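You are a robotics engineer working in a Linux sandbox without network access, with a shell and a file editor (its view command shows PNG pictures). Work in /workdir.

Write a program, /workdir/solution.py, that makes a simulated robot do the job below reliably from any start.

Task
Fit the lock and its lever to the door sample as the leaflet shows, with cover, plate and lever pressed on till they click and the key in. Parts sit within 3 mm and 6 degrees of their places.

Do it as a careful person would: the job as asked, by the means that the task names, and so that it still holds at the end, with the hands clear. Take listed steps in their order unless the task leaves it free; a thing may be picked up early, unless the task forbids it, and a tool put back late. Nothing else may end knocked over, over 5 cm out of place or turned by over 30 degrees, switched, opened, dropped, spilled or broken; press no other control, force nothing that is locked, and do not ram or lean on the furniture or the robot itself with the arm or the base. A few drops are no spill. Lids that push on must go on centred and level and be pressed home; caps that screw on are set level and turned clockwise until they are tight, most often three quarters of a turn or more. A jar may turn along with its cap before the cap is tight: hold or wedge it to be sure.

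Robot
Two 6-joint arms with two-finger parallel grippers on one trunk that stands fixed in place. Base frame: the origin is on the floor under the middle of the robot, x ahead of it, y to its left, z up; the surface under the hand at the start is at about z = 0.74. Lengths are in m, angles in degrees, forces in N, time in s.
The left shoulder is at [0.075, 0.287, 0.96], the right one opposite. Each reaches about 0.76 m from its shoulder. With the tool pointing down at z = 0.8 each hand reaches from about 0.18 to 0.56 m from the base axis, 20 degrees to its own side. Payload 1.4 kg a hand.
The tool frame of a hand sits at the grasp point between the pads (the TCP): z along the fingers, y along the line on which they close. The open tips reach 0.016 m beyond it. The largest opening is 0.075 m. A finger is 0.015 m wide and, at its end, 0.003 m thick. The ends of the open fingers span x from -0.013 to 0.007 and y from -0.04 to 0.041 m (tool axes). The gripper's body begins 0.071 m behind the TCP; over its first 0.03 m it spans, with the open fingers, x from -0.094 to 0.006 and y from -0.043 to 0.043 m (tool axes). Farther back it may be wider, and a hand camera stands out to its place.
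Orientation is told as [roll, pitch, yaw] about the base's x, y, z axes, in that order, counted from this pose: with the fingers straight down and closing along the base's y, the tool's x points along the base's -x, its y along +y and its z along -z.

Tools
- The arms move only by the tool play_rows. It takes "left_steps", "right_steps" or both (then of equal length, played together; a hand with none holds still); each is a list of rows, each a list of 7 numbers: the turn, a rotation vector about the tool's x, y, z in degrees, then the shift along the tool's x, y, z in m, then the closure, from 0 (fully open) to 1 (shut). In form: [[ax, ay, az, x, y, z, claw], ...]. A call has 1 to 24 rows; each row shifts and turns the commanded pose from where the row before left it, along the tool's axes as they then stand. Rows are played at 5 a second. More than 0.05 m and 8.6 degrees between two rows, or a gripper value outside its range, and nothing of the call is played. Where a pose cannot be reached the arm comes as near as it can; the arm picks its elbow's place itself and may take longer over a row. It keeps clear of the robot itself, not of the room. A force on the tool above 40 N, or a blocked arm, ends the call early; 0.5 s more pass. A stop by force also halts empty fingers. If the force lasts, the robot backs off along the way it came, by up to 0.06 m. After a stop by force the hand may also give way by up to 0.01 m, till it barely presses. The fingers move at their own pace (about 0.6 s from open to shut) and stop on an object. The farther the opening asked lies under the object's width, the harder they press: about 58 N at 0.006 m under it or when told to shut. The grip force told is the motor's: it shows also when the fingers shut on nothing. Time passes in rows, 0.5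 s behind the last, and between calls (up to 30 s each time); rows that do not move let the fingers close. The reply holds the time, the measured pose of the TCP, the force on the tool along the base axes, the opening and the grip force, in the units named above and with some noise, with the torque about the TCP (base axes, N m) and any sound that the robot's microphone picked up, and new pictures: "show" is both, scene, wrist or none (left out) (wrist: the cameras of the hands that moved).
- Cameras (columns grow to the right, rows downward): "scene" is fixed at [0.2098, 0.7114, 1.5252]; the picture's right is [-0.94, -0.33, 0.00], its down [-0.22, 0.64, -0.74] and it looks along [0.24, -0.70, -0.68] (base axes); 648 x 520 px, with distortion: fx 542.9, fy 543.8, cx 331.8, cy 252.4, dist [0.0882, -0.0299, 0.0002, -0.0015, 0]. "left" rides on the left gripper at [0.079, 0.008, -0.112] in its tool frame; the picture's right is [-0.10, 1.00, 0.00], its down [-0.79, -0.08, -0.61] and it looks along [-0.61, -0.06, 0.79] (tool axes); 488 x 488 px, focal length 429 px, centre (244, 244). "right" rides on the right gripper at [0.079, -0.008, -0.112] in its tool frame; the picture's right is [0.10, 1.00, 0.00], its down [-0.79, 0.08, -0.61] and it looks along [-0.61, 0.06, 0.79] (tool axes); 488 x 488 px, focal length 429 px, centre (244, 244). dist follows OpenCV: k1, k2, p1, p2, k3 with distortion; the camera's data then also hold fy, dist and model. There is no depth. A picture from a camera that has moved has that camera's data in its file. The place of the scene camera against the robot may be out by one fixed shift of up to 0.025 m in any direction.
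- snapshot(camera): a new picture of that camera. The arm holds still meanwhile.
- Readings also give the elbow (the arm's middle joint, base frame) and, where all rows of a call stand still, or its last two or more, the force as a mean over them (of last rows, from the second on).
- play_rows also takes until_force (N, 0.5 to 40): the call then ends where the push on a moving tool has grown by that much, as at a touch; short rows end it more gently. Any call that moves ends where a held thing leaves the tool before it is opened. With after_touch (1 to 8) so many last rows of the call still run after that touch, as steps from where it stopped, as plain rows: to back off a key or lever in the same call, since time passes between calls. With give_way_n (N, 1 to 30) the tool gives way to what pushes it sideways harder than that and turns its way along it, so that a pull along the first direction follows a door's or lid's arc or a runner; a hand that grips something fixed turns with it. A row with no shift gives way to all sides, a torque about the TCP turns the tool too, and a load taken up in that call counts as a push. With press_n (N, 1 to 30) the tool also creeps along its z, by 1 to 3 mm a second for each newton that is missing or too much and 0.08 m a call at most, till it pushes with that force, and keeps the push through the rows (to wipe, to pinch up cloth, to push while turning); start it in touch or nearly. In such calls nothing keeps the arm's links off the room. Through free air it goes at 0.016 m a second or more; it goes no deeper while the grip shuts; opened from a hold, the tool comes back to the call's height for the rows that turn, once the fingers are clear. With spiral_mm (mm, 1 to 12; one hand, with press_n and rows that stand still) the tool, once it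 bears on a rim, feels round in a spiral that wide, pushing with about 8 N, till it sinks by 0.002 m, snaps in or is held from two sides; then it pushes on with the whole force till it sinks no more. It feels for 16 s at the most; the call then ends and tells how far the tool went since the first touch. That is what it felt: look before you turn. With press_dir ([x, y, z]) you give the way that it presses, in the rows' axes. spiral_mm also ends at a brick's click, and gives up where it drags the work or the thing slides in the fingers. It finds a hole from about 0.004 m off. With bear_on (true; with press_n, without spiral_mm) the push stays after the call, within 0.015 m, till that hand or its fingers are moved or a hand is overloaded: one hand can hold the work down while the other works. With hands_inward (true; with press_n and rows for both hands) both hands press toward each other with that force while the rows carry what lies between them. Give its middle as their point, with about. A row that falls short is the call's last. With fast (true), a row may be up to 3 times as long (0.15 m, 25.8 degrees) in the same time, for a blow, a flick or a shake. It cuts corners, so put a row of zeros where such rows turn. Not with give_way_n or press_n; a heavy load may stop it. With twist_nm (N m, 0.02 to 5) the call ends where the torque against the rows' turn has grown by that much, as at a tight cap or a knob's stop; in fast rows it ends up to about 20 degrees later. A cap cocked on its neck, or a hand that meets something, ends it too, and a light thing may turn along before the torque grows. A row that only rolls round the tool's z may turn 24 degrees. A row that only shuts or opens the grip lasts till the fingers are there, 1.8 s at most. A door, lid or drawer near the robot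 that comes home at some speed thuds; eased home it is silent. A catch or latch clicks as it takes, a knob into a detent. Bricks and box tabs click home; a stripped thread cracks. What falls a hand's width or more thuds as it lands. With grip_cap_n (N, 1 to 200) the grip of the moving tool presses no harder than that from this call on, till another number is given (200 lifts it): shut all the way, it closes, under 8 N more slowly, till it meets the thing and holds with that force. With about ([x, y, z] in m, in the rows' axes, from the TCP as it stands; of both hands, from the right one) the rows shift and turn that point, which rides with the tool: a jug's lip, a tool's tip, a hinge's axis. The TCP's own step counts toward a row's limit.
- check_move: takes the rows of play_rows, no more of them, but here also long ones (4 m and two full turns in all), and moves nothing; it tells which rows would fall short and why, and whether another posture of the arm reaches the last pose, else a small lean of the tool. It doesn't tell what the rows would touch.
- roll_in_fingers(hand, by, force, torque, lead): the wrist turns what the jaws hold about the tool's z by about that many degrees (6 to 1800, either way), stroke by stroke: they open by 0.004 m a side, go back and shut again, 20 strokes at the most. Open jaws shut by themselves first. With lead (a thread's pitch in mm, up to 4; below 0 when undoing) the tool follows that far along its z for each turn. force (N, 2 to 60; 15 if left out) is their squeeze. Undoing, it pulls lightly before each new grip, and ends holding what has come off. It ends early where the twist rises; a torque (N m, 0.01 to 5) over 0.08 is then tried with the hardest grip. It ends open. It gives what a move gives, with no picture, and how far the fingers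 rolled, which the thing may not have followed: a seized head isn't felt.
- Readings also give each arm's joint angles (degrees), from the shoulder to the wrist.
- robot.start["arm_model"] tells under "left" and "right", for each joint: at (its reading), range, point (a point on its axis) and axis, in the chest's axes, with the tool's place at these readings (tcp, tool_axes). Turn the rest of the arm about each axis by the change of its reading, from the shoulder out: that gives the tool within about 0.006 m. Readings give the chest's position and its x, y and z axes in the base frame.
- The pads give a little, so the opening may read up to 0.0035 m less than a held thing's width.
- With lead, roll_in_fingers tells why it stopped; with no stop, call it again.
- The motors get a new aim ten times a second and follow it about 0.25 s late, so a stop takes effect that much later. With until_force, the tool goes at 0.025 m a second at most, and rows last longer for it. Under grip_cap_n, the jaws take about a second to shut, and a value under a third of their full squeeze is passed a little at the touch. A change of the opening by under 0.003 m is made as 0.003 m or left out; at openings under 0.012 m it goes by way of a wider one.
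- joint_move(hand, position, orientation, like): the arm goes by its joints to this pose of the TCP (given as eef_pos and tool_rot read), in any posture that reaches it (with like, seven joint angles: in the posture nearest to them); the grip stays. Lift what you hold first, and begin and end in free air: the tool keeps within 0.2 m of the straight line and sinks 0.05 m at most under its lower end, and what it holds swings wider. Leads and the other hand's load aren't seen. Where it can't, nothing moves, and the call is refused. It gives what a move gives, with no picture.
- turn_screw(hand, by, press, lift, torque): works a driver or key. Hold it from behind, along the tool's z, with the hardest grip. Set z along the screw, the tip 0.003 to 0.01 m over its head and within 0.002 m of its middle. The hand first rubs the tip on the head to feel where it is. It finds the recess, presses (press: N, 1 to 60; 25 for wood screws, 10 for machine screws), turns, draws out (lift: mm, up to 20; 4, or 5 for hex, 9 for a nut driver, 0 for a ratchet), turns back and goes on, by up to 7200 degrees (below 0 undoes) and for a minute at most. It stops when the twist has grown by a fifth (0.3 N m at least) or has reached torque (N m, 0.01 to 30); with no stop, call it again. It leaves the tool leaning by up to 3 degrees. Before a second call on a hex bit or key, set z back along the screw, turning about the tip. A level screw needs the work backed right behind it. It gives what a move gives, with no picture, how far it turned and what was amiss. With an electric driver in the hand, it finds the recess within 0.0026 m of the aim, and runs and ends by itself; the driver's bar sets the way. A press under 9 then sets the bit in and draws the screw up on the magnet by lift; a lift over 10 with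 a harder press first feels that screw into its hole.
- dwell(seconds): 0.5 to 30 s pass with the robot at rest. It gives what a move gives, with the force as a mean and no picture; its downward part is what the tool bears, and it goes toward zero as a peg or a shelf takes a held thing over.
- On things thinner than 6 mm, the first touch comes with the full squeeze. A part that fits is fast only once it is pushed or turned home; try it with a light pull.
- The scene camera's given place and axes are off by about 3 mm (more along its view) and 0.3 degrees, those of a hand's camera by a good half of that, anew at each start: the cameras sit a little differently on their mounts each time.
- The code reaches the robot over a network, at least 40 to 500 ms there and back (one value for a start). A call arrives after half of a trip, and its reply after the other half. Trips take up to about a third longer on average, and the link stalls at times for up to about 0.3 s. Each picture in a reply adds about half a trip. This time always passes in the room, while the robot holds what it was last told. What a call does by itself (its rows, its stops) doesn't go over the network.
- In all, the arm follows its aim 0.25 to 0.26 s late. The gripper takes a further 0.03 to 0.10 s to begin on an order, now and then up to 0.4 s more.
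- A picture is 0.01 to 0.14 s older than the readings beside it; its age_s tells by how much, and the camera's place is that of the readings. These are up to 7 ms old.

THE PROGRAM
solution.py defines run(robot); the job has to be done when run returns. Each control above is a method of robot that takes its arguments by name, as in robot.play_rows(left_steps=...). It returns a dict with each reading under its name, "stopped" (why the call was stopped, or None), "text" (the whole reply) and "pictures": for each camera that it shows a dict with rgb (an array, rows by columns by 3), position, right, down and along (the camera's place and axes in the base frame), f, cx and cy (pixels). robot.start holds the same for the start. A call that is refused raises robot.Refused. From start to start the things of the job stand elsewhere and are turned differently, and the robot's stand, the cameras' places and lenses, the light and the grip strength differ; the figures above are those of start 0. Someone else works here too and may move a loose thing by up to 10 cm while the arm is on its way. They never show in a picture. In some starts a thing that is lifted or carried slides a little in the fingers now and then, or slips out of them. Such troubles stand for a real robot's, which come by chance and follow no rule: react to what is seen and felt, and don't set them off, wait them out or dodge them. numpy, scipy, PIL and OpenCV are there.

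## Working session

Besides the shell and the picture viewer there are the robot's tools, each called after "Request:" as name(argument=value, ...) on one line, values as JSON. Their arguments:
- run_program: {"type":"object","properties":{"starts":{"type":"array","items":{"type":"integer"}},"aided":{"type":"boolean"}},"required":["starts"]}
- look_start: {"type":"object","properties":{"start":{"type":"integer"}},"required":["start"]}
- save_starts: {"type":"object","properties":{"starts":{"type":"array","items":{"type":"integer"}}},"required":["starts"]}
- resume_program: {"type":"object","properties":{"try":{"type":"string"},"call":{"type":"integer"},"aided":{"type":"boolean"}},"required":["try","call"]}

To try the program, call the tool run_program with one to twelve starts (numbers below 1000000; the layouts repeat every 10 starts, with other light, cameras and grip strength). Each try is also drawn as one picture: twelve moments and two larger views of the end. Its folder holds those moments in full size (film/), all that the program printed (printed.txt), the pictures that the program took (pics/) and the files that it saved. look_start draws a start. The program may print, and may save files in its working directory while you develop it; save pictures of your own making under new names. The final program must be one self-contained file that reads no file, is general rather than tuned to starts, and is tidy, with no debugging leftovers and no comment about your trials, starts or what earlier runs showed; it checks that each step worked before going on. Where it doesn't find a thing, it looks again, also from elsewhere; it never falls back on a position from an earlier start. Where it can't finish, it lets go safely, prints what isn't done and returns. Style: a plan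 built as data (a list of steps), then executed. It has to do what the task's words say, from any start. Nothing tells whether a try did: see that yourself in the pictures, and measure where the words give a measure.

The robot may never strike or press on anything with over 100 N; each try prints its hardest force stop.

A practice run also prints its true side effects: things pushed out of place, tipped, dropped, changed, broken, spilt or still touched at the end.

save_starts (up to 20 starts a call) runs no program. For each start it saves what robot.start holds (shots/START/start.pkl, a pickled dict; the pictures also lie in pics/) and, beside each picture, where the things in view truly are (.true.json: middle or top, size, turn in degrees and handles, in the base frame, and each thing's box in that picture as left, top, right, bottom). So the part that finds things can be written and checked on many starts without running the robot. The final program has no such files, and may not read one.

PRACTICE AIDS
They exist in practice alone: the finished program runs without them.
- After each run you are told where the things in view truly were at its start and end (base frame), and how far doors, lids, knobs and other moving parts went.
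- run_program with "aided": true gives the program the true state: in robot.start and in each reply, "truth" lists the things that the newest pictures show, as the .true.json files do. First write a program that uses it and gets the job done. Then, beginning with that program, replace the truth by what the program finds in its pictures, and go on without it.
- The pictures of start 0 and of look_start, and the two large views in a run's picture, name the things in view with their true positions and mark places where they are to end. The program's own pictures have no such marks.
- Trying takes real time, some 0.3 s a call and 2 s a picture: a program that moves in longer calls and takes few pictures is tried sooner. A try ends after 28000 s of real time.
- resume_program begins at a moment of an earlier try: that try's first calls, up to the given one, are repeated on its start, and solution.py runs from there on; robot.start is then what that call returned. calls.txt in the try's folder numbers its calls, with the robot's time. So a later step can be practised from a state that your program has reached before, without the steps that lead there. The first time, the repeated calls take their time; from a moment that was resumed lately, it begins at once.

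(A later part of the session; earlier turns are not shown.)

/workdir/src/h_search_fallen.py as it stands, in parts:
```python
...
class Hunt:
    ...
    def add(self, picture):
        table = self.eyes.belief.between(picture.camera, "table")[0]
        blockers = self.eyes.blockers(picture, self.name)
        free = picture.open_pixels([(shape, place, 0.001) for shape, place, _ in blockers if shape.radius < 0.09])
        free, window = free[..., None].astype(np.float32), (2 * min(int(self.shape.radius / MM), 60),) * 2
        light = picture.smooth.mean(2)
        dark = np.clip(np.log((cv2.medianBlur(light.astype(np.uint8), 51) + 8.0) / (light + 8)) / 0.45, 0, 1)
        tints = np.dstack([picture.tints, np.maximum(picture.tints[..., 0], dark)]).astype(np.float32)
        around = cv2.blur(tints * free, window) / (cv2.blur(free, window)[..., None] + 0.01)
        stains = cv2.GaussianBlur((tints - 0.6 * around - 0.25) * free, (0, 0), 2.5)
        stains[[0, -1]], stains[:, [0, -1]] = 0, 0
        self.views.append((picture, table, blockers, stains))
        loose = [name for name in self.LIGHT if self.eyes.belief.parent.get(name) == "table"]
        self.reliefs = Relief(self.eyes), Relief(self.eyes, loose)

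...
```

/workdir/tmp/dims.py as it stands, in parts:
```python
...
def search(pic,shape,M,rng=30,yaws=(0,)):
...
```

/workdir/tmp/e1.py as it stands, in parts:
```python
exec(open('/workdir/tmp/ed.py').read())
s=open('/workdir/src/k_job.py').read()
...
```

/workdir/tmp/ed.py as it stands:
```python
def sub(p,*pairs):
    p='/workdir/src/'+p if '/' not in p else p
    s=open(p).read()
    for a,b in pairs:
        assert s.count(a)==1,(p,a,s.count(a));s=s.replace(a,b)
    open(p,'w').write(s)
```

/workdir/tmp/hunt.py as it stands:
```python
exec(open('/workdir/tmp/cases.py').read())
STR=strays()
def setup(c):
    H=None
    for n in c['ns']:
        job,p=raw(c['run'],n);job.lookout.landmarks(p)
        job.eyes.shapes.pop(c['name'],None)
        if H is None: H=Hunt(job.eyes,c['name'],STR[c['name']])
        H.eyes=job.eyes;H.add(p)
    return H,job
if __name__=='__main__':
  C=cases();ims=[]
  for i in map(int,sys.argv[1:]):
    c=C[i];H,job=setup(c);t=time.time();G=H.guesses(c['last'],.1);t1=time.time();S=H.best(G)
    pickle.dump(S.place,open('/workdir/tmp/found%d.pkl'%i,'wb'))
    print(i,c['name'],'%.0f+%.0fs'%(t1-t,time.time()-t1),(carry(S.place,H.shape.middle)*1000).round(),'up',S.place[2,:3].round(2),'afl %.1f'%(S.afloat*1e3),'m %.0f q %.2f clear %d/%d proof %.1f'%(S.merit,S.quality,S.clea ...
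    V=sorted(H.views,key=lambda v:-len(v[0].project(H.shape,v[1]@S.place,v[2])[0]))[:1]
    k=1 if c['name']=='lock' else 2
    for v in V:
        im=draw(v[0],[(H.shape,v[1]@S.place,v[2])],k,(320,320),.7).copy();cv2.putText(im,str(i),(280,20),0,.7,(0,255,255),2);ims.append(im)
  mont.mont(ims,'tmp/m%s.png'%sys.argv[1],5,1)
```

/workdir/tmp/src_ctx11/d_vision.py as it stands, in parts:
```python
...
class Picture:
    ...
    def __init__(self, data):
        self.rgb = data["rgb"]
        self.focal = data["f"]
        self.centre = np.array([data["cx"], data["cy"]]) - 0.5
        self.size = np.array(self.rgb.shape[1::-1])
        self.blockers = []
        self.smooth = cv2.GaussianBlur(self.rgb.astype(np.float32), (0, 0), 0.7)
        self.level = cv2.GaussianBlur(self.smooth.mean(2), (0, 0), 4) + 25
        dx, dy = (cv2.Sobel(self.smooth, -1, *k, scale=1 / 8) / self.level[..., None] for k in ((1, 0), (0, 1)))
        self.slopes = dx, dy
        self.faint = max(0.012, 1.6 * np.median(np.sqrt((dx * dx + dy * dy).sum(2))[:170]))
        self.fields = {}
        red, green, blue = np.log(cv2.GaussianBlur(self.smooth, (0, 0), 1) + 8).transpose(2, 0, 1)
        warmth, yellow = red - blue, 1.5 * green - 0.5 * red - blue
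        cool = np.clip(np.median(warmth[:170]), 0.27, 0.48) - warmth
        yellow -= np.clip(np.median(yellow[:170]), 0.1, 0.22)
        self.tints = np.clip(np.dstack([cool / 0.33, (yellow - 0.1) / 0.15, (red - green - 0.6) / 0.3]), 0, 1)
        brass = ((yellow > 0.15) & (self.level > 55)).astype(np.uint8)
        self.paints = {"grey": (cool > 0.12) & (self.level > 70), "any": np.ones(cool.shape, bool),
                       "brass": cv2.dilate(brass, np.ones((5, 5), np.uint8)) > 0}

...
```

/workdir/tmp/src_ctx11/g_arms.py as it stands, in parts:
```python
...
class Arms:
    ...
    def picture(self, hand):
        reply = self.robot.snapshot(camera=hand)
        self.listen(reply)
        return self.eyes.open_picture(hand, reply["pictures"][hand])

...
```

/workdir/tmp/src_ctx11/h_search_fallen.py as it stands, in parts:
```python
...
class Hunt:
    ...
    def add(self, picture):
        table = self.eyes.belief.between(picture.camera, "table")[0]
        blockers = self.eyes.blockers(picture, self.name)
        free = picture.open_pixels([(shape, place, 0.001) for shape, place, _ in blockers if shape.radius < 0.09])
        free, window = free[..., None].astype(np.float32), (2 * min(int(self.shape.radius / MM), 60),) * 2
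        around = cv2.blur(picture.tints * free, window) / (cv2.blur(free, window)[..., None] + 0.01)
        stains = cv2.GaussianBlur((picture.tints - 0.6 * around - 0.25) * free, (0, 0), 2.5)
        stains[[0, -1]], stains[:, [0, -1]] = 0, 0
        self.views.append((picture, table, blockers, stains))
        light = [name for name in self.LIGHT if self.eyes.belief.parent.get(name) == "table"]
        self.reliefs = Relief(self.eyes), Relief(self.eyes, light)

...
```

View /workdir/tmp/m.png

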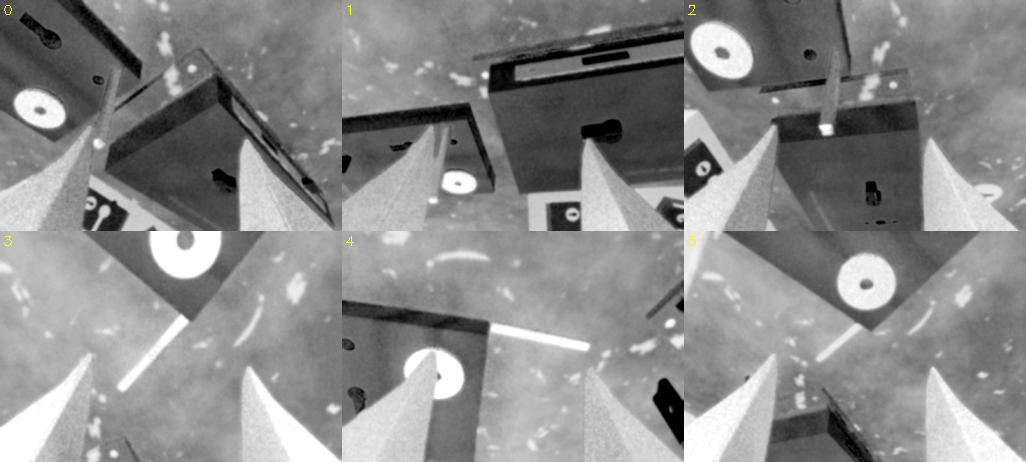

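```bash
cd /workdir && cat > tmp/e.py <<'E'
exec(open('/workdir/tmp/ed.py').read())
sub('h_search_fallen.py',
("""        light = picture.smooth.mean(2)
        dark = np.clip(np.log((cv2.medianBlur(light.astype(np.uint8), 51) + 8.0) / (light + 8)) / 0.45, 0, 1)
        tints = np.dstack([picture.tints, np.maximum(picture.tints[..., 0], dark)]).astype(np.float32)
        around = cv2.blur(tints * free, window) / (cv2.blur(free, window)[..., None] + 0.01)
        stains = cv2.GaussianBlur((tints - 0.6 * around - 0.25) * free, (0, 0), 2.5)
""","""        around = cv2.blur(picture.tints * free, window) / (cv2.blur(free, window)[..., None] + 0.01)
        stains = cv2.GaussianBlur((picture.tints - 0.6 * around - 0.25) * free, (0, 0), 2.5)
"""))
sub('d_vision.py',
("""        self.tints = np.clip(np.dstack([cool / 0.33, (yellow - 0.1) / 0.15, (red - green - 0.6) / 0.3]), 0, 1)
""","""        dull = np.maximum(cool / 0.33, np.minimum((np.median(green[:170]) - green - 0.15) / 0.4, (cool + 0.17) / 0.12))
        self.tints = np.clip(np.dstack([cool / 0.33, (yellow - 0.1) / 0.15, (red - green - 0.6) / 0.3, dull]), 0, 1)
"""))
E
python tmp/e.py; python tmp/hunt.py 27 16 8; python mont.py tmp/m.png 3 0.45 runs/044_start46/dbg/03[456].jpg
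```

```text
27 spindle 1+1s [ 537. -255.   75.] up [-0. -0.  1.] afl 1.4 m 115 q 0.72 clear 3/3 proof 1.0 True
16 spindle 1+2s [ 422. -278.    3.] up [-1. -0.  0.] afl -0.6 m 161 q 0.72 clear 4/4 proof 1.0 True
8 spindle 1+2s [ 680. -122.   37.] up [-0.91  0.02 -0.41] afl 15.6 m -10 q 0.50 clear 2/4 proof 1.0 False
```

View /workdir/tmp/m.png

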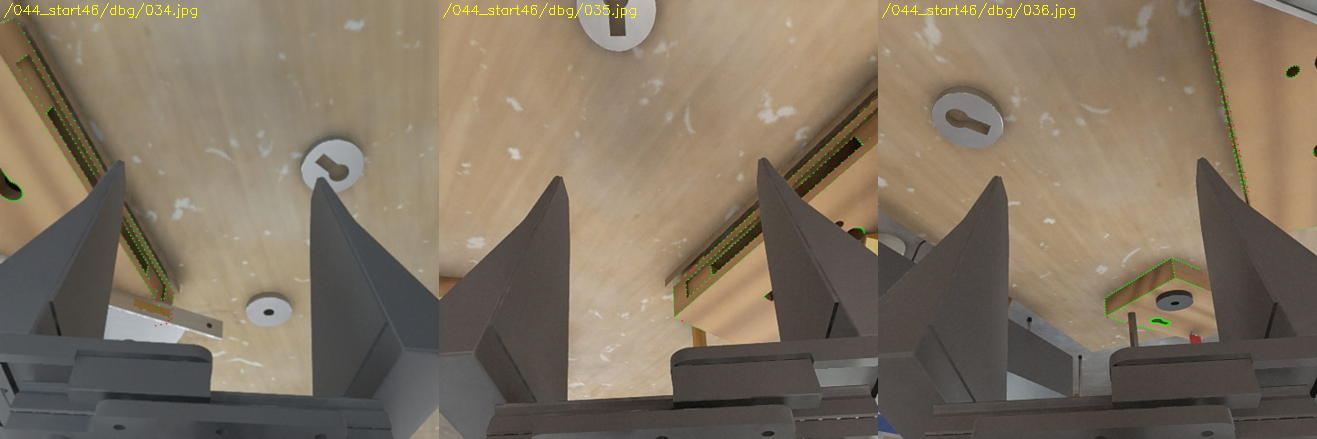

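```bash
cd /workdir && python - <<'E'
import re,glob,numpy as np
out=[]
for f in sorted(glob.glob('runs/0[34]*/log.txt')):
    L=open(f).read();z=None
    for l in L.split('\n'):
        m=re.search(r'TAKE lock \w+ \S+ \[(.*?)\]',l)
        if m: z=np.array(m[1].split(),float)/10
        m=re.search(r'   short (\S+)$',l)
        if m and z is not None:
            out.append((abs(z[1]),-z[2],float(m[1]),f[5:16]));z=None
for a,b,s,f in sorted(out): print('%.2f %.2f %5.1f -> %5.1f %s'%(a,b,s,s-6*a-3.6*b,f[-2:]),end=' | ')
E
```

```text
0.00 0.31  -2.3 ->  -3.5 46 | 0.00 0.31  -1.6 ->  -2.8 45 | 0.00 0.31   0.8 ->  -0.3 37 | 0.00 0.34   0.2 ->  -1.0 40 | 0.07 0.27  -2.0 ->  -3.3 58 | 0.07 0.27  -1.3 ->  -2.7 78 | 0.07 0.27  -0.8 ->  -2.2 38 | 0.07 0.31  -0.8 ->  -2.4 76 | 0.07 0.31  -0.6 ->  -2.2 75 | 0.07 0.31  -0.2 ->  -1.7 43 | 0.07 0.31  -0.2 ->  -1.7 81 | 0.07 0.31   0.1 ->  -1.4 55 | 0.07 0.31   0.2 ->  -1.4 61 | 0.07 0.31   0.2 ->  -1.3 75 | 0.07 0.31   0.4 ->  -1.1 39 | 0.07 0.31   0.6 ->  -0.9 47 | 0.07 0.31   0.7 ->  -0.8 77 | 0.07 0.31   1.5 ->  -0.0 49 | 0.14 0.31  -0.6 ->  -2.6 74 | 0.14 0.31  -0.6 ->  -2.5 74 | 0.14 0.31  -0.2 ->  -2.1 54 | 0.14 0.31   0.0 ->  -2.0 83 | 0.14 0.31   0.5 ->  -1.4 43 | 0.14 0.31   0.9 ->  -1.1 73 | 0.14 0.31   1.3 ->  -0.7 44 | 0.14 0.31   1.3 ->  -0.6 53 | 0.14 0.31   1.9 ->  -0.0 79 | 0.14 0.34   1.2 ->  -0.9 60 | 0.14 0.34   1.8 ->  -0.3 80 | 0.21 0.33   1.5 ->  -0.9 82 | 0.21 0.33   1.7 ->  -0.8 72 | 0.21 0.33   1.8 ->  -0.6 64 | 0.21 0.33   1.8 ->  -0.6 42 | 0.21 0.33   2.7 ->   0.2 52 | 0.28 0.36   3.2 ->   0.2 62 | 
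```

```bash
cd /workdir && wc -l src/*.py && cat src/a_geom.py src/b_shape.py src/c_models.py
```

```text
    91 src/a_geom.py
   193 src/b_shape.py
   221 src/c_models.py
   226 src/d_vision.py
   207 src/e_belief.py
   126 src/f_eyes.py
   304 src/g_arms.py
    97 src/h_parts.py
   258 src/h_search_fallen.py
   198 src/i_search.py
   238 src/j_plan.py
   461 src/k_job.py
    29 src/z_main.py
  2649 total
from copy import copy
from functools import lru_cache
from itertools import combinations, islice, product

import numpy as np
import cv2
from scipy.spatial import ConvexHull
from scipy.spatial.transform import Rotation

MM = 0.001
X, Y, Z = np.eye(3)


# ---------------------------------------------------------------- poses

def unit(v):
    v = np.asarray(v, float)
    return v / np.linalg.norm(v, axis=-1, keepdims=True)


def rot(vector):
    """The rotation matrix of a rotation vector in radians."""
    return cv2.Rodrigues(np.asarray(vector, float))[0]


def turn(axis, degrees):
    return rot(np.asarray(axis, float) * np.radians(degrees))


def rotvec(matrix):
    return Rotation.from_matrix(matrix[:3, :3]).as_rotvec()


def pose(place=(0, 0, 0), axes=None):
    result = np.eye(4)
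    result[:3, 3] = place
    if axes is not None:
        result[:3, :3] = axes
    return result


def flat(x, y, z, yaw):
    return pose((x, y, z), turn(Z, yaw))


def lying_on(down):
    """The least turn that brings a direction to point down."""
    return Rotation.align_vectors([-Z], [down])[0]


def inv(a):
    return pose(-a[:3, :3].T @ a[:3, 3], a[:3, :3].T)


def carry(a, points):
    return np.asarray(points, float) @ a[:3, :3].T + a[:3, 3]


def nudge(six):
    """The pose of a small shift (first three) and turn (last three)."""
    return pose(six[:3], rot(six[3:6]))


def six_of(a):
    return np.r_[a[:3, 3], rotvec(a)]


def yaw_of(a):
    return np.degrees(np.arctan2(a[1, 0] - a[0, 1], a[0, 0] + a[1, 1]))


def tilt_of(a):
    return np.degrees(np.arccos(np.clip(a[2, 2], -1, 1)))


def wrap(degrees, period=360.0):
    return (degrees + period / 2) % period - period / 2


def shifted(a, by):
    return pose(a[:3, 3] + by, a[:3, :3])


def about(point, axes):
    """The pose that turns round a point given in millimetres."""
    return pose((np.eye(3) - axes) @ point * MM, axes)


def apart(a, b):
    """The distance and the angle in degrees between two poses."""
    return np.linalg.norm(a[:3, 3] - b[:3, 3]), np.degrees(np.linalg.norm(rotvec(inv(a) @ b)))


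# ---------------------------------------------------------------- shapes

def spaced(points, count):
    """So many of the points, chosen far from each other."""
    chosen, room = [], np.linalg.norm(points - points.mean(0), axis=1) + 1
    for _ in range(count):
        chosen.append(points[room.argmax()])
        room = np.minimum(room, np.linalg.norm(points - chosen[-1], axis=1))
    return np.array(chosen)


class Shape:
    """A rigid thing as sampled edges, round tubes and convex solids. It is built in millimetres.

    An edge sample holds its place, its direction, the normals of the two faces that meet there,
    a shade (1 where the inner side of a hole's rim is to be the darker one) and its rounding.
    """

    def __init__(self):
        self.edges = np.zeros((0, 14))
        self.rounding, self.hollow = 0.0, False
        self.tubes = np.zeros((0, 7))
        self.solids = []
        self.cloud = np.zeros((0, 3))

    def samples(self, places, directions, first, second, shade=0):
        count = len(places)
        columns = [np.broadcast_to(v, (count, 3)) for v in (np.asarray(places) * MM, directions, first, second)]
        self.edges = np.vstack([self.edges, np.hstack(columns + [np.tile((shade, self.rounding * MM), (count, 1))])])

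    def line(self, a, b, first, second=None, step=3.0, shade=0):
        a, b = np.array(a, float), np.array(b, float)
        count = max(2, int(np.linalg.norm(b - a) / step + 0.37))
        share = (np.arange(count) + 0.75) / (count + 0.5)
        self.samples(a + share[:, None] * (b - a), unit(b - a), first, first if second is None else second, shade)

    def arc(self, centre, radius, face, wall=False, span=(0, 360), step=2.0, shade=0):
        """A circle in a face that looks along x or z."""
        count = max(10, int(np.radians(span[1] - span[0]) * radius / step + 0.37))
        angles = np.radians(span[0] + (np.arange(count)[:, None] + 0.5) / count * (span[1] - span[0]))
        out = np.cos(angles) * np.cross(Y, np.abs(face)) + np.sin(angles) * Y
        self.samples(centre + radius * out, np.cross(face, out), face, out if wall else face, shade)

    def rim(self, points, face, step=3.0, shade=0, closed=True):
        """The rim of a hole or mark in a face, counter-clockwise as seen from outside."""
        for a, b in list(zip(points, points[1:] + points[:1]))[:None if closed else -1]:
            self.line(a, b, face, step=step, shade=shade)

    def square(self, centre, half, face=Z):
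        """The rim of a square hole in a face that looks along z."""
        corners = [np.add(centre, (half * x, half * y, 0)) for x, y in ((-1, -1), (1, -1), (1, 1), (-1, 1))]
        self.rim(corners[::int(face[2])], face, 2, shade=1)

    def keyhole(self, centre, radius, half_width, length, face=Z):
        """The rim of a cylinder's profile: a round end at the centre and a blade toward -y."""
        half = np.arcsin(half_width / radius)
        root = -radius * np.cos(half)
        self.arc(centre, radius, face, span=(np.degrees(half) - 90, 270 - np.degrees(half)), step=1.5, shade=1)
        outline = [(-half_width, root, 0), (-half_width, -length, 0), (half_width, -length, 0), (half_width, root, 0)]
        self.rim([np.add(centre, p) for p in outline[::int(face[2])]], face, 1.5, shade=1, closed=False)

    def solid(self, points):
        points = np.array(points, float) * MM
        hull = ConvexHull(points)
        self.solids.append(hull.equations[np.unique(hull.equations.round(6), axis=0, return_index=True)[1]])
        ends = points[hull.simplices], points[np.roll(hull.simplices, 1, axis=1)]
        cloud = np.linspace(*ends, 2 + int(np.ptp(points, axis=0).max() / 0.005)).reshape(-1, 3)
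        cells = np.unique(np.round(cloud / 0.006).astype(int) @ (1, 1000, 1000000), return_index=True)[1]
        self.cloud = np.vstack([self.cloud, points, cloud[cells]])
        self.low, self.high = self.cloud.min(0), self.cloud.max(0)
        self.middle, self.radius = (self.low + self.high) / 2, np.linalg.norm(self.high - self.low) / 2

    def block(self, low, high):
        self.solid([(x, y, z) for x in (low[0], high[0]) for y in (low[1], high[1]) for z in (low[2], high[2])])

    def box(self, low, high, step=3.0, without=()):
        """A box with its edges, but for those that border on the faces named, as '-z'."""
        ends = np.array([low, high], float)
        for k in range(3):
            i, j = (k + 1) % 3, (k + 2) % 3
            for u in (0, 1):
                for v in (0, 1):
                    if "-+"[u] + "xyz"[i] in without or "-+"[v] + "xyz"[j] in without:
                        continue
                    a, b = ends.copy()
                    a[i] = b[i] = ends[u, i]
                    a[j] = b[j] = ends[v, j]
                    self.line(a, b, np.eye(3)[i] * (2 * u - 1), np.eye(3)[j] * (2 * v - 1), step)
        self.block(low, high)

    def prism(self, corners, length, step):
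        """An open run of corners, counter-clockwise round the vector `length`, drawn out along it."""
        corners, axis = np.array(corners, float), unit(length)
        normals = list(unit(np.cross(np.diff(corners, axis=0), axis)))
        for a, b, normal in zip(corners, corners[1:], normals):
            self.line(a, b, -axis, normal, 1.5)
            self.line(a + length, b + length, axis, normal, 1.5)
        for corner, first, second in zip(corners, normals[:1] + normals, normals + normals[-1:]):
            self.line(corner, corner + length, first, second, step)
        self.solid(np.vstack([corners, corners + length]))

    def rod(self, a, b, radius, step=2.0, outline=True):
        a, b = np.array(a, float), np.array(b, float)
        axis = unit(b - a)
        u = unit(np.cross(axis, Y if abs(axis[1]) < 0.9 else X))
        angles = np.arange(20)[:, None] * np.pi / 10
        ring = radius * (np.cos(angles) * u + np.sin(angles) * np.cross(axis, u))
        self.solid(np.vstack([a + ring, b + ring]))
        if outline:
            self.outline(a, b, radius, step)

    def outline(self, a, b, radius, step):
        count = max(3, int(np.linalg.norm(b - a) / step + 0.37))
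        share = (np.arange(count)[:, None] + 0.75) / (count + 0.5)
        self.tube(a + share * (b - a), np.tile(unit(b - a), (count, 1)), radius)

    def tube(self, middles, axes, radius):
        self.tubes = np.vstack([self.tubes, np.c_[middles * MM, axes, np.full(len(middles), radius * MM)]])

    def disc(self, radius, height, rounding=0.0, step=2.5):
        """A disc that hangs below the origin, with a rounded upper edge."""
        self.rounding = rounding
        self.arc((0, 0, 0), radius, Z, wall=True, step=step)
        self.rounding = 0.0
        self.arc((0, 0, -height), radius, -Z, wall=True, step=step)
        self.rod((0, 0, -height), (0, 0, -rounding), radius)

    def cup(self, radius, height, wall):
        """A disc that is open below."""
        self.disc(radius, height, 1.0)
        self.arc((0, 0, -height), radius - wall, -Z, step=2.5)
        self.hollow = True

    def core(self, count):
        """So many points a little way in from the shape's outlines."""
        places, _, first, second = self.edges[:, :12].reshape(-1, 4, 3).transpose(1, 0, 2)
        points = np.vstack([(places - 0.002 * (first + second))[(first * second).sum(1) < 0.9], self.tubes[:, :3]])
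        return spaced(points, count)

    def unshaded(self):
        """A copy whose holes may look light or dark."""
        other = copy(self)
        other.edges = self.edges * (np.arange(14) != 12)
        return other

    def seen_from(self, eye):
        """Places, directions and shades of the edges and outlines that face the eye."""
        places, directions, first, second = self.edges[:, :12].reshape(-1, 4, 3).transpose(1, 0, 2)
        sight = unit(eye - places)
        a, b = (sight * first).sum(1)[:, None], (sight * second).sum(1)[:, None]
        normals = np.where(a * b < 0, np.abs(b) * first + np.abs(a) * second, first + 0.35 * second)
        sharp = (first * second).sum(1, keepdims=True) > 0.5
        places = places + np.where(sharp, 0, self.edges[:, 13:] * (unit(normals) - first - second))
        parts = [np.c_[places, directions, self.edges[:, 12]][np.maximum(a, b)[:, 0] > 0.03]]
        middles, axes, radii = np.split(self.tubes, (3, 6), axis=1)
        across = np.cross(np.cross(axes, eye - middles), axes)
        ratio = np.minimum(radii / np.linalg.norm(across, axis=1, keepdims=True), 1)
        for side in (-1, 1):
            out = ratio * unit(across) + side * np.sqrt(1 - ratio ** 2) * np.cross(axes, unit(across))
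            parts.append(np.c_[middles + radii * out, axes, 0 * radii][ratio[:, 0] < 0.9])
        return np.vstack(parts)

    def hides(self, points, eye, grow=-0.15 * MM):
        """Which of the points lie behind or in this shape, as seen from the eye."""
        hidden = np.zeros(len(points), bool)
        for planes in self.solids:
            at_point = points @ planes[:, :3].T + planes[:, 3] - grow
            at_eye = planes[:, :3] @ eye + planes[:, 3] - grow
            with np.errstate(divide="ignore", invalid="ignore"):
                share = at_point / (at_point - at_eye)
            enters = np.where((at_point > 0) & (at_eye <= 0), share, 0).max(1)
            leaves = np.where((at_point <= 0) & (at_eye > 0), share, 1).min(1)
            hidden |= ~((at_point > 0) & (at_eye > 0)).any(1) & (enters < leaves)
        return hidden

    def distances(self, points):
        return np.min([(points @ planes[:, :3].T + planes[:, 3]).max(1) for planes in self.solids], 0)

    def distance(self, points, limit):
        """How far the nearest of the points is from this shape, or the limit if that is less."""
        near = points[((points > self.low - limit) & (points < self.high + limit)).all(1)]
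        return min(limit, self.distances(near).min()) if len(near) else limit


def gap(first, first_place, second, second_place, limit=0.03):
    """The room between two shapes, up to a limit; below 0 where they overlap."""
    between = inv(first_place) @ second_place
    if np.linalg.norm(carry(between, second.middle) - first.middle) > first.radius + second.radius + limit:
        return limit
    room = first.distance(carry(between, second.cloud), limit)
    return min(room, second.distance(carry(inv(between), first.cloud), limit))


# ---------------------------------------------------------------- the things of the job
# All share the axes of the door sample: x into the door from its edge, y from the keyhole
# toward the spindle, z up.

def door_shape():
    """Origin: the middle of the spindle hole in the upper face."""
    s = Shape()
    s.rounding = 0.8
    s.box((-55.05, -170, -39.8), (95, 110, -0.1), step=6)
    s.arc((0, 0, 0), 7.55, Z, shade=1, step=1.5)
    for x in (-19, 19):
        s.arc((x, 0, 0), 3.4, Z, shade=1, step=1.5)
    s.keyhole((0, -72, 0), 8.9, 5.5, 25.05)
    s.rim([(-55, 88.3, -30.3), (-55, -148.2, -30.3), (-55, -148.2, -9.6), (-55, 88.3, -9.6)], -X, 6)
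    return s


def stand_shape():
    """The blocks and the base plate under the door sample, in the door's frame."""
    s = Shape()
    s.block((-60, -192, -66), (99, 133, -58))
    s.block((-55, -169, -58), (94, 110, -40))
    return s


def rest_shape():
    """The lock's rest, in the frame of the lock that lies on it."""
    s = Shape()
    s.box((-47, -120.5, -31), (25, 60.5, -24), step=5)
    for y in (-105.5, -37, 33):
        s.box((-45, y - 8, -24), (22.5, y + 8, -7.4), step=4, without=("-z",))
    return s


def mortise_shape():
    """The mouth of the empty mortise, in the door's frame."""
    s = Shape()
    s.rim([(-51.8, 53, -12.4), (-51.8, 53, -27.5), (-51.8, -113, -27.5), (-51.8, -113, -12.4)],
          -X, 4, shade=1, closed=False)
    return s


def door_with_mortise():
    s = door_shape()
    s.edges = np.vstack([s.edges, mortise_shape().edges])
    s.solids.pop()
    s.block((-51.8, -169.7, -39.5), (94.7, 109.7, -0.2))
    s.block((-55, -169.7, -9.6), (-51.8, 109.7, -0.2))
    s.block((-55, -169.7, -39.5), (-51.8, 109.7, -30.3))
    return s


def lock_shape():
    """Origin: the middle of the square hole, halfway through the case."""
    s = Shape()
    s.box((-55, -147.5, -9.8), (-52, 87.5, 9.8), step=5)
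    s.box((-52, -112.3, -7), (24.7, 52.3, 7), step=4, without=("-x",))
    for face in (Z, -Z):
        s.keyhole(7 * face - 72 * Y, 8.9, 5.4, 24.9, face)
        s.square(7 * face, 4.2, face)
    s.arc((0, 0, 7), 10.6, Z)
    s.rim([(-55.2, -59, -4.5), (-55.2, -94, -4.5), (-55.2, -94, 4.5), (-55.2, -59, 4.5)], -X, 2.5)
    latch = [(-55, -5.5), (-66, 2.8), (-66, 5.5), (-55, 5.5)]
    s.prism([(x, 10, z) for x, z in latch], 28 * Y, 2.0)
    for y in (73.7, -133.7):
        s.arc((-55.1, y, 0), 2.8, -X, shade=1)
    return s


def holder_shape():
    """Origin: the middle of the upper face."""
    s = Shape()
    s.box((-70, -100, -29.5), (69.5, 99.7, 0), step=5)
    s.keyhole((-40, 25, 0), 9.1, 5.6, 25.2)
    s.block((16, -63.7, 0), (23.4, -56.3, 27))
    return s


def cylinder_shape():
    """Origin: the mouth of the keyway."""
    s = Shape()
    blade = [(-5, -6.9), (-5, -21.5), (-2, -24.5), (2, -24.5), (5, -21.5), (5, -6.9)]
    s.prism([(x, y, -66.6) for x, y in blade], 66.6 * Z, 4)
    for z, face in ((0, Z), (-66.6, -Z)):
        s.arc((0, 0, z), 8.5, face, wall=True, span=(-54, 234), step=1.5)
    s.rod((0, 0, -66.6), (0, 0, 0), 8.5, step=3)
    s.block((-3, -21, -68), (3, 5, -66.6))
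    s.rim([(-2.1, -5.3, 0), (2.1, -5.3, 0), (2.1, 5.3, 0), (-2.1, 5.3, 0)], Z, 1.5)
    cam = [(-6.9, -28.8), (-16, -28.8), (-16, -37.6), (-6.9, -37.6)]
    for side in (-1, 1):
        s.rim([(5.05 * side, y, z) for y, z in cam[::side]], side * X, 1.5, shade=1)
    return s


def spindle_shape():
    """Origin: the middle of the upper end."""
    s = Shape()
    s.box((-4, -4, -90.3), (4, 4, -1.7), step=2.5, without=("-z", "+z"))
    for end, shoulder, face in ((0, -1.7, Z), (-92, -90.3, -Z)):
        for k in range(4):
            out, along = turn(Z, 90 * k)[:, :2].T
            s.line(4 * (out - along) + shoulder * Z, 4 * (out + along) + shoulder * Z, out, unit(out + face), 1.5)
            s.line(2.6 * (out - along) + end * Z, 2.6 * (out + along) + end * Z, face, unit(out + face), 1.5)
    return s


def rose_shape():
    """Origin: the middle of the upper face."""
    s = Shape()
    s.disc(24.9, 7.8)
    s.arc((0, 0, 0), 6.2, Z, step=1.5)
    s.arc((0, 0, -7.8), 7.3, -Z, step=2.5)
    for x in (-19, 19):
        s.rod((x, 0, -17), (x, 0, -7.8), 3, step=1.2)
    return s


def cover_shape():
    """Origin: the middle of the upper face."""
    s = Shape()
    s.cup(27, 8.9, 1.7)
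    for z, face in ((0, Z), (-1.2, -Z)):
        s.arc((0, 0, z), 6.3, face, shade=1, step=1.3)
    return s


def plate_shape():
    """Origin: the middle of the upper face."""
    s = Shape()
    s.cup(27, 8.9, 1.7)
    for z, face in ((0, Z), (-1.2, -Z)):
        s.keyhole((0, 8.1, z), 9, 5.5, 25.2, face)
    return s


def lever_shape():
    """Origin: the mouth of the socket."""
    s = Shape()
    s.arc((0, 0, 0), 9.5, -Z, wall=True, step=1.0)
    s.square((0, 0, 0), 4.2, -Z)
    s.rod((0, 0, 0), (0, 0, 40.4), 9.5)
    angles = np.radians(np.arange(0, 360, 9))[:, None]
    out = np.cos(angles) * X + np.sin(angles) * Y
    s.samples(9.5 * out + 30.3 * Z, np.cross(Z, out), out, out)
    angles = np.radians(np.arange(7.5, 90, 15))[:, None]
    s.tube((10, 0, 40.4) + 10 * (np.sin(angles) * Z - np.cos(angles) * X), np.cos(angles) * Z + np.sin(angles) * X, 9.5)
    s.solid([(x, y, z) for y in (-7, 7) for x, z in ((-5, 40), (5, 40), (10, 45), (10, 55), (0, 49))])
    s.rod((10, 0, 50.4), (122.2, 0, 50.4), 9.5, step=4)
    s.arc((122.2, 0, 50.4), 9.5, X, wall=True, step=1.0)
    return s


def key_shape():
    """Origin: the middle of the head's upper edge."""
    s = Shape()
    corners = np.array(list(product((-0.65, 0.65), (-10.25, 10.25), (-21.6, -2.1))))
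    for a, b in combinations(corners, 2):
        if np.count_nonzero(a - b) == 1:
            s.outline(a, b, 2.2, 1.3)
    s.solid((corners[:, None] + 2.2 * unit([v for v in product((-1, 0, 1), repeat=3) if any(v)])).reshape(-1, 3))
    half = [(1.2, 7, -23.8), (1.2, 7, -30), (1.2, 4.3, -30), (1.2, 4.3, -51.3), (0.5, 1.5, -56)]
    blade = np.array(half + [(x, -y, z) for x, y, z in half[::-1]])
    for a, b in zip(blade, blade[1:]):
        for side in (-1, 1):
            s.line(a * (side, 1, 1), b * (side, 1, 1), side * X, unit(np.cross(X, b - a)), 1.3)
    s.block((-1.2, -7, -30), (1.2, 7, -23.8))
    s.solid(np.vstack([blade[2:8], blade[2:8] * (-1, 1, 1)]))
    return s


def finger_shape(opening, tips=True):
    """The fingers and the gripper's body in the tool frame, with edges near the tips."""
    s = Shape()
    for side in (-1, 1):
        def at(x, out, z):
            return x, side * (opening / MM / 2 + out), z
        s.line(at(7.05, 3.05, 13.2), at(7.05, 6.7, -7.3), X, step=1.5)
        s.line(at(7.3, 7.75, -13.3), at(7.3, 15.7, -32.3), X, step=1.5)
        s.line(at(6, 0.6, 16.1), at(6, 2.0, 16.1), X, step=0.5)
        s.line(at(3, 0, 14.45), at(-2, 0, 14.45), -side * Y, step=1.2)
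        s.line(at(-9, 0, 10.2), at(-36.2, 1.2, -21.3), -side * Y, step=3)
        waist = [at(-26, 0, -10), at(7, 0, -10), at(-26, 3, -10), at(7, 7.3, -10)]
        if tips:
            s.solid(waist + [at(7, 0, 16), at(-5, 0, 15), at(7, 2.6, 16), at(-5, 2.6, 15)])
        s.solid(waist + [at(7, 22, -47), at(7, 24, -66), at(7, 0, -66), at(-76, 0, -66), at(-76, 24, -66)])
        s.solid([at(x, out, z) for out in (0, 24) for x, z in ((-55, -48), (-94, -60), (-94, -72), (-55, -72))])
    s.block((-94, -43, -101), (9, 43, -64))
    return s


def hand_shape(opening, tips=True):
    """The gripper with its camera and wrist, in the tool frame."""
    return built_hand(round(opening / MM), tips)


@lru_cache(maxsize=None)
def built_hand(opening_mm, tips):
    s = finger_shape(opening_mm * MM, tips)
    s.solid([(x, y, z) for y in (-22, 22) for x, z in ((89, -102), (67, -119), (84, -141), (106, -124))])
    s.rod((-12, 0, -138), (80, 0, -124), 14, outline=False)
    s.rod((-44, 0, -200), (-44, 0, -101), 33, outline=False)
    return s


@lru_cache(maxsize=1)
def forearm_shape():
    """Origin: the wrist's pitch joint; z runs toward the elbow."""
    s = Shape()
    s.rod((0, 0, -35), (0, 0, 250), 40, outline=False)
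    return s


@lru_cache(maxsize=1)
def platform_shape():
    """The robot's own platform and post in the base frame, with the margin that the robot keeps."""
    s = Shape()
    s.solid([(x, y, z) for y in (-480, 480) for x, z in ((60, 843), (166, 843), (166, 878), (152, 893), (60, 893))])
    s.block((-80, -50, 900), (20, 50, 1400))
    return s
```

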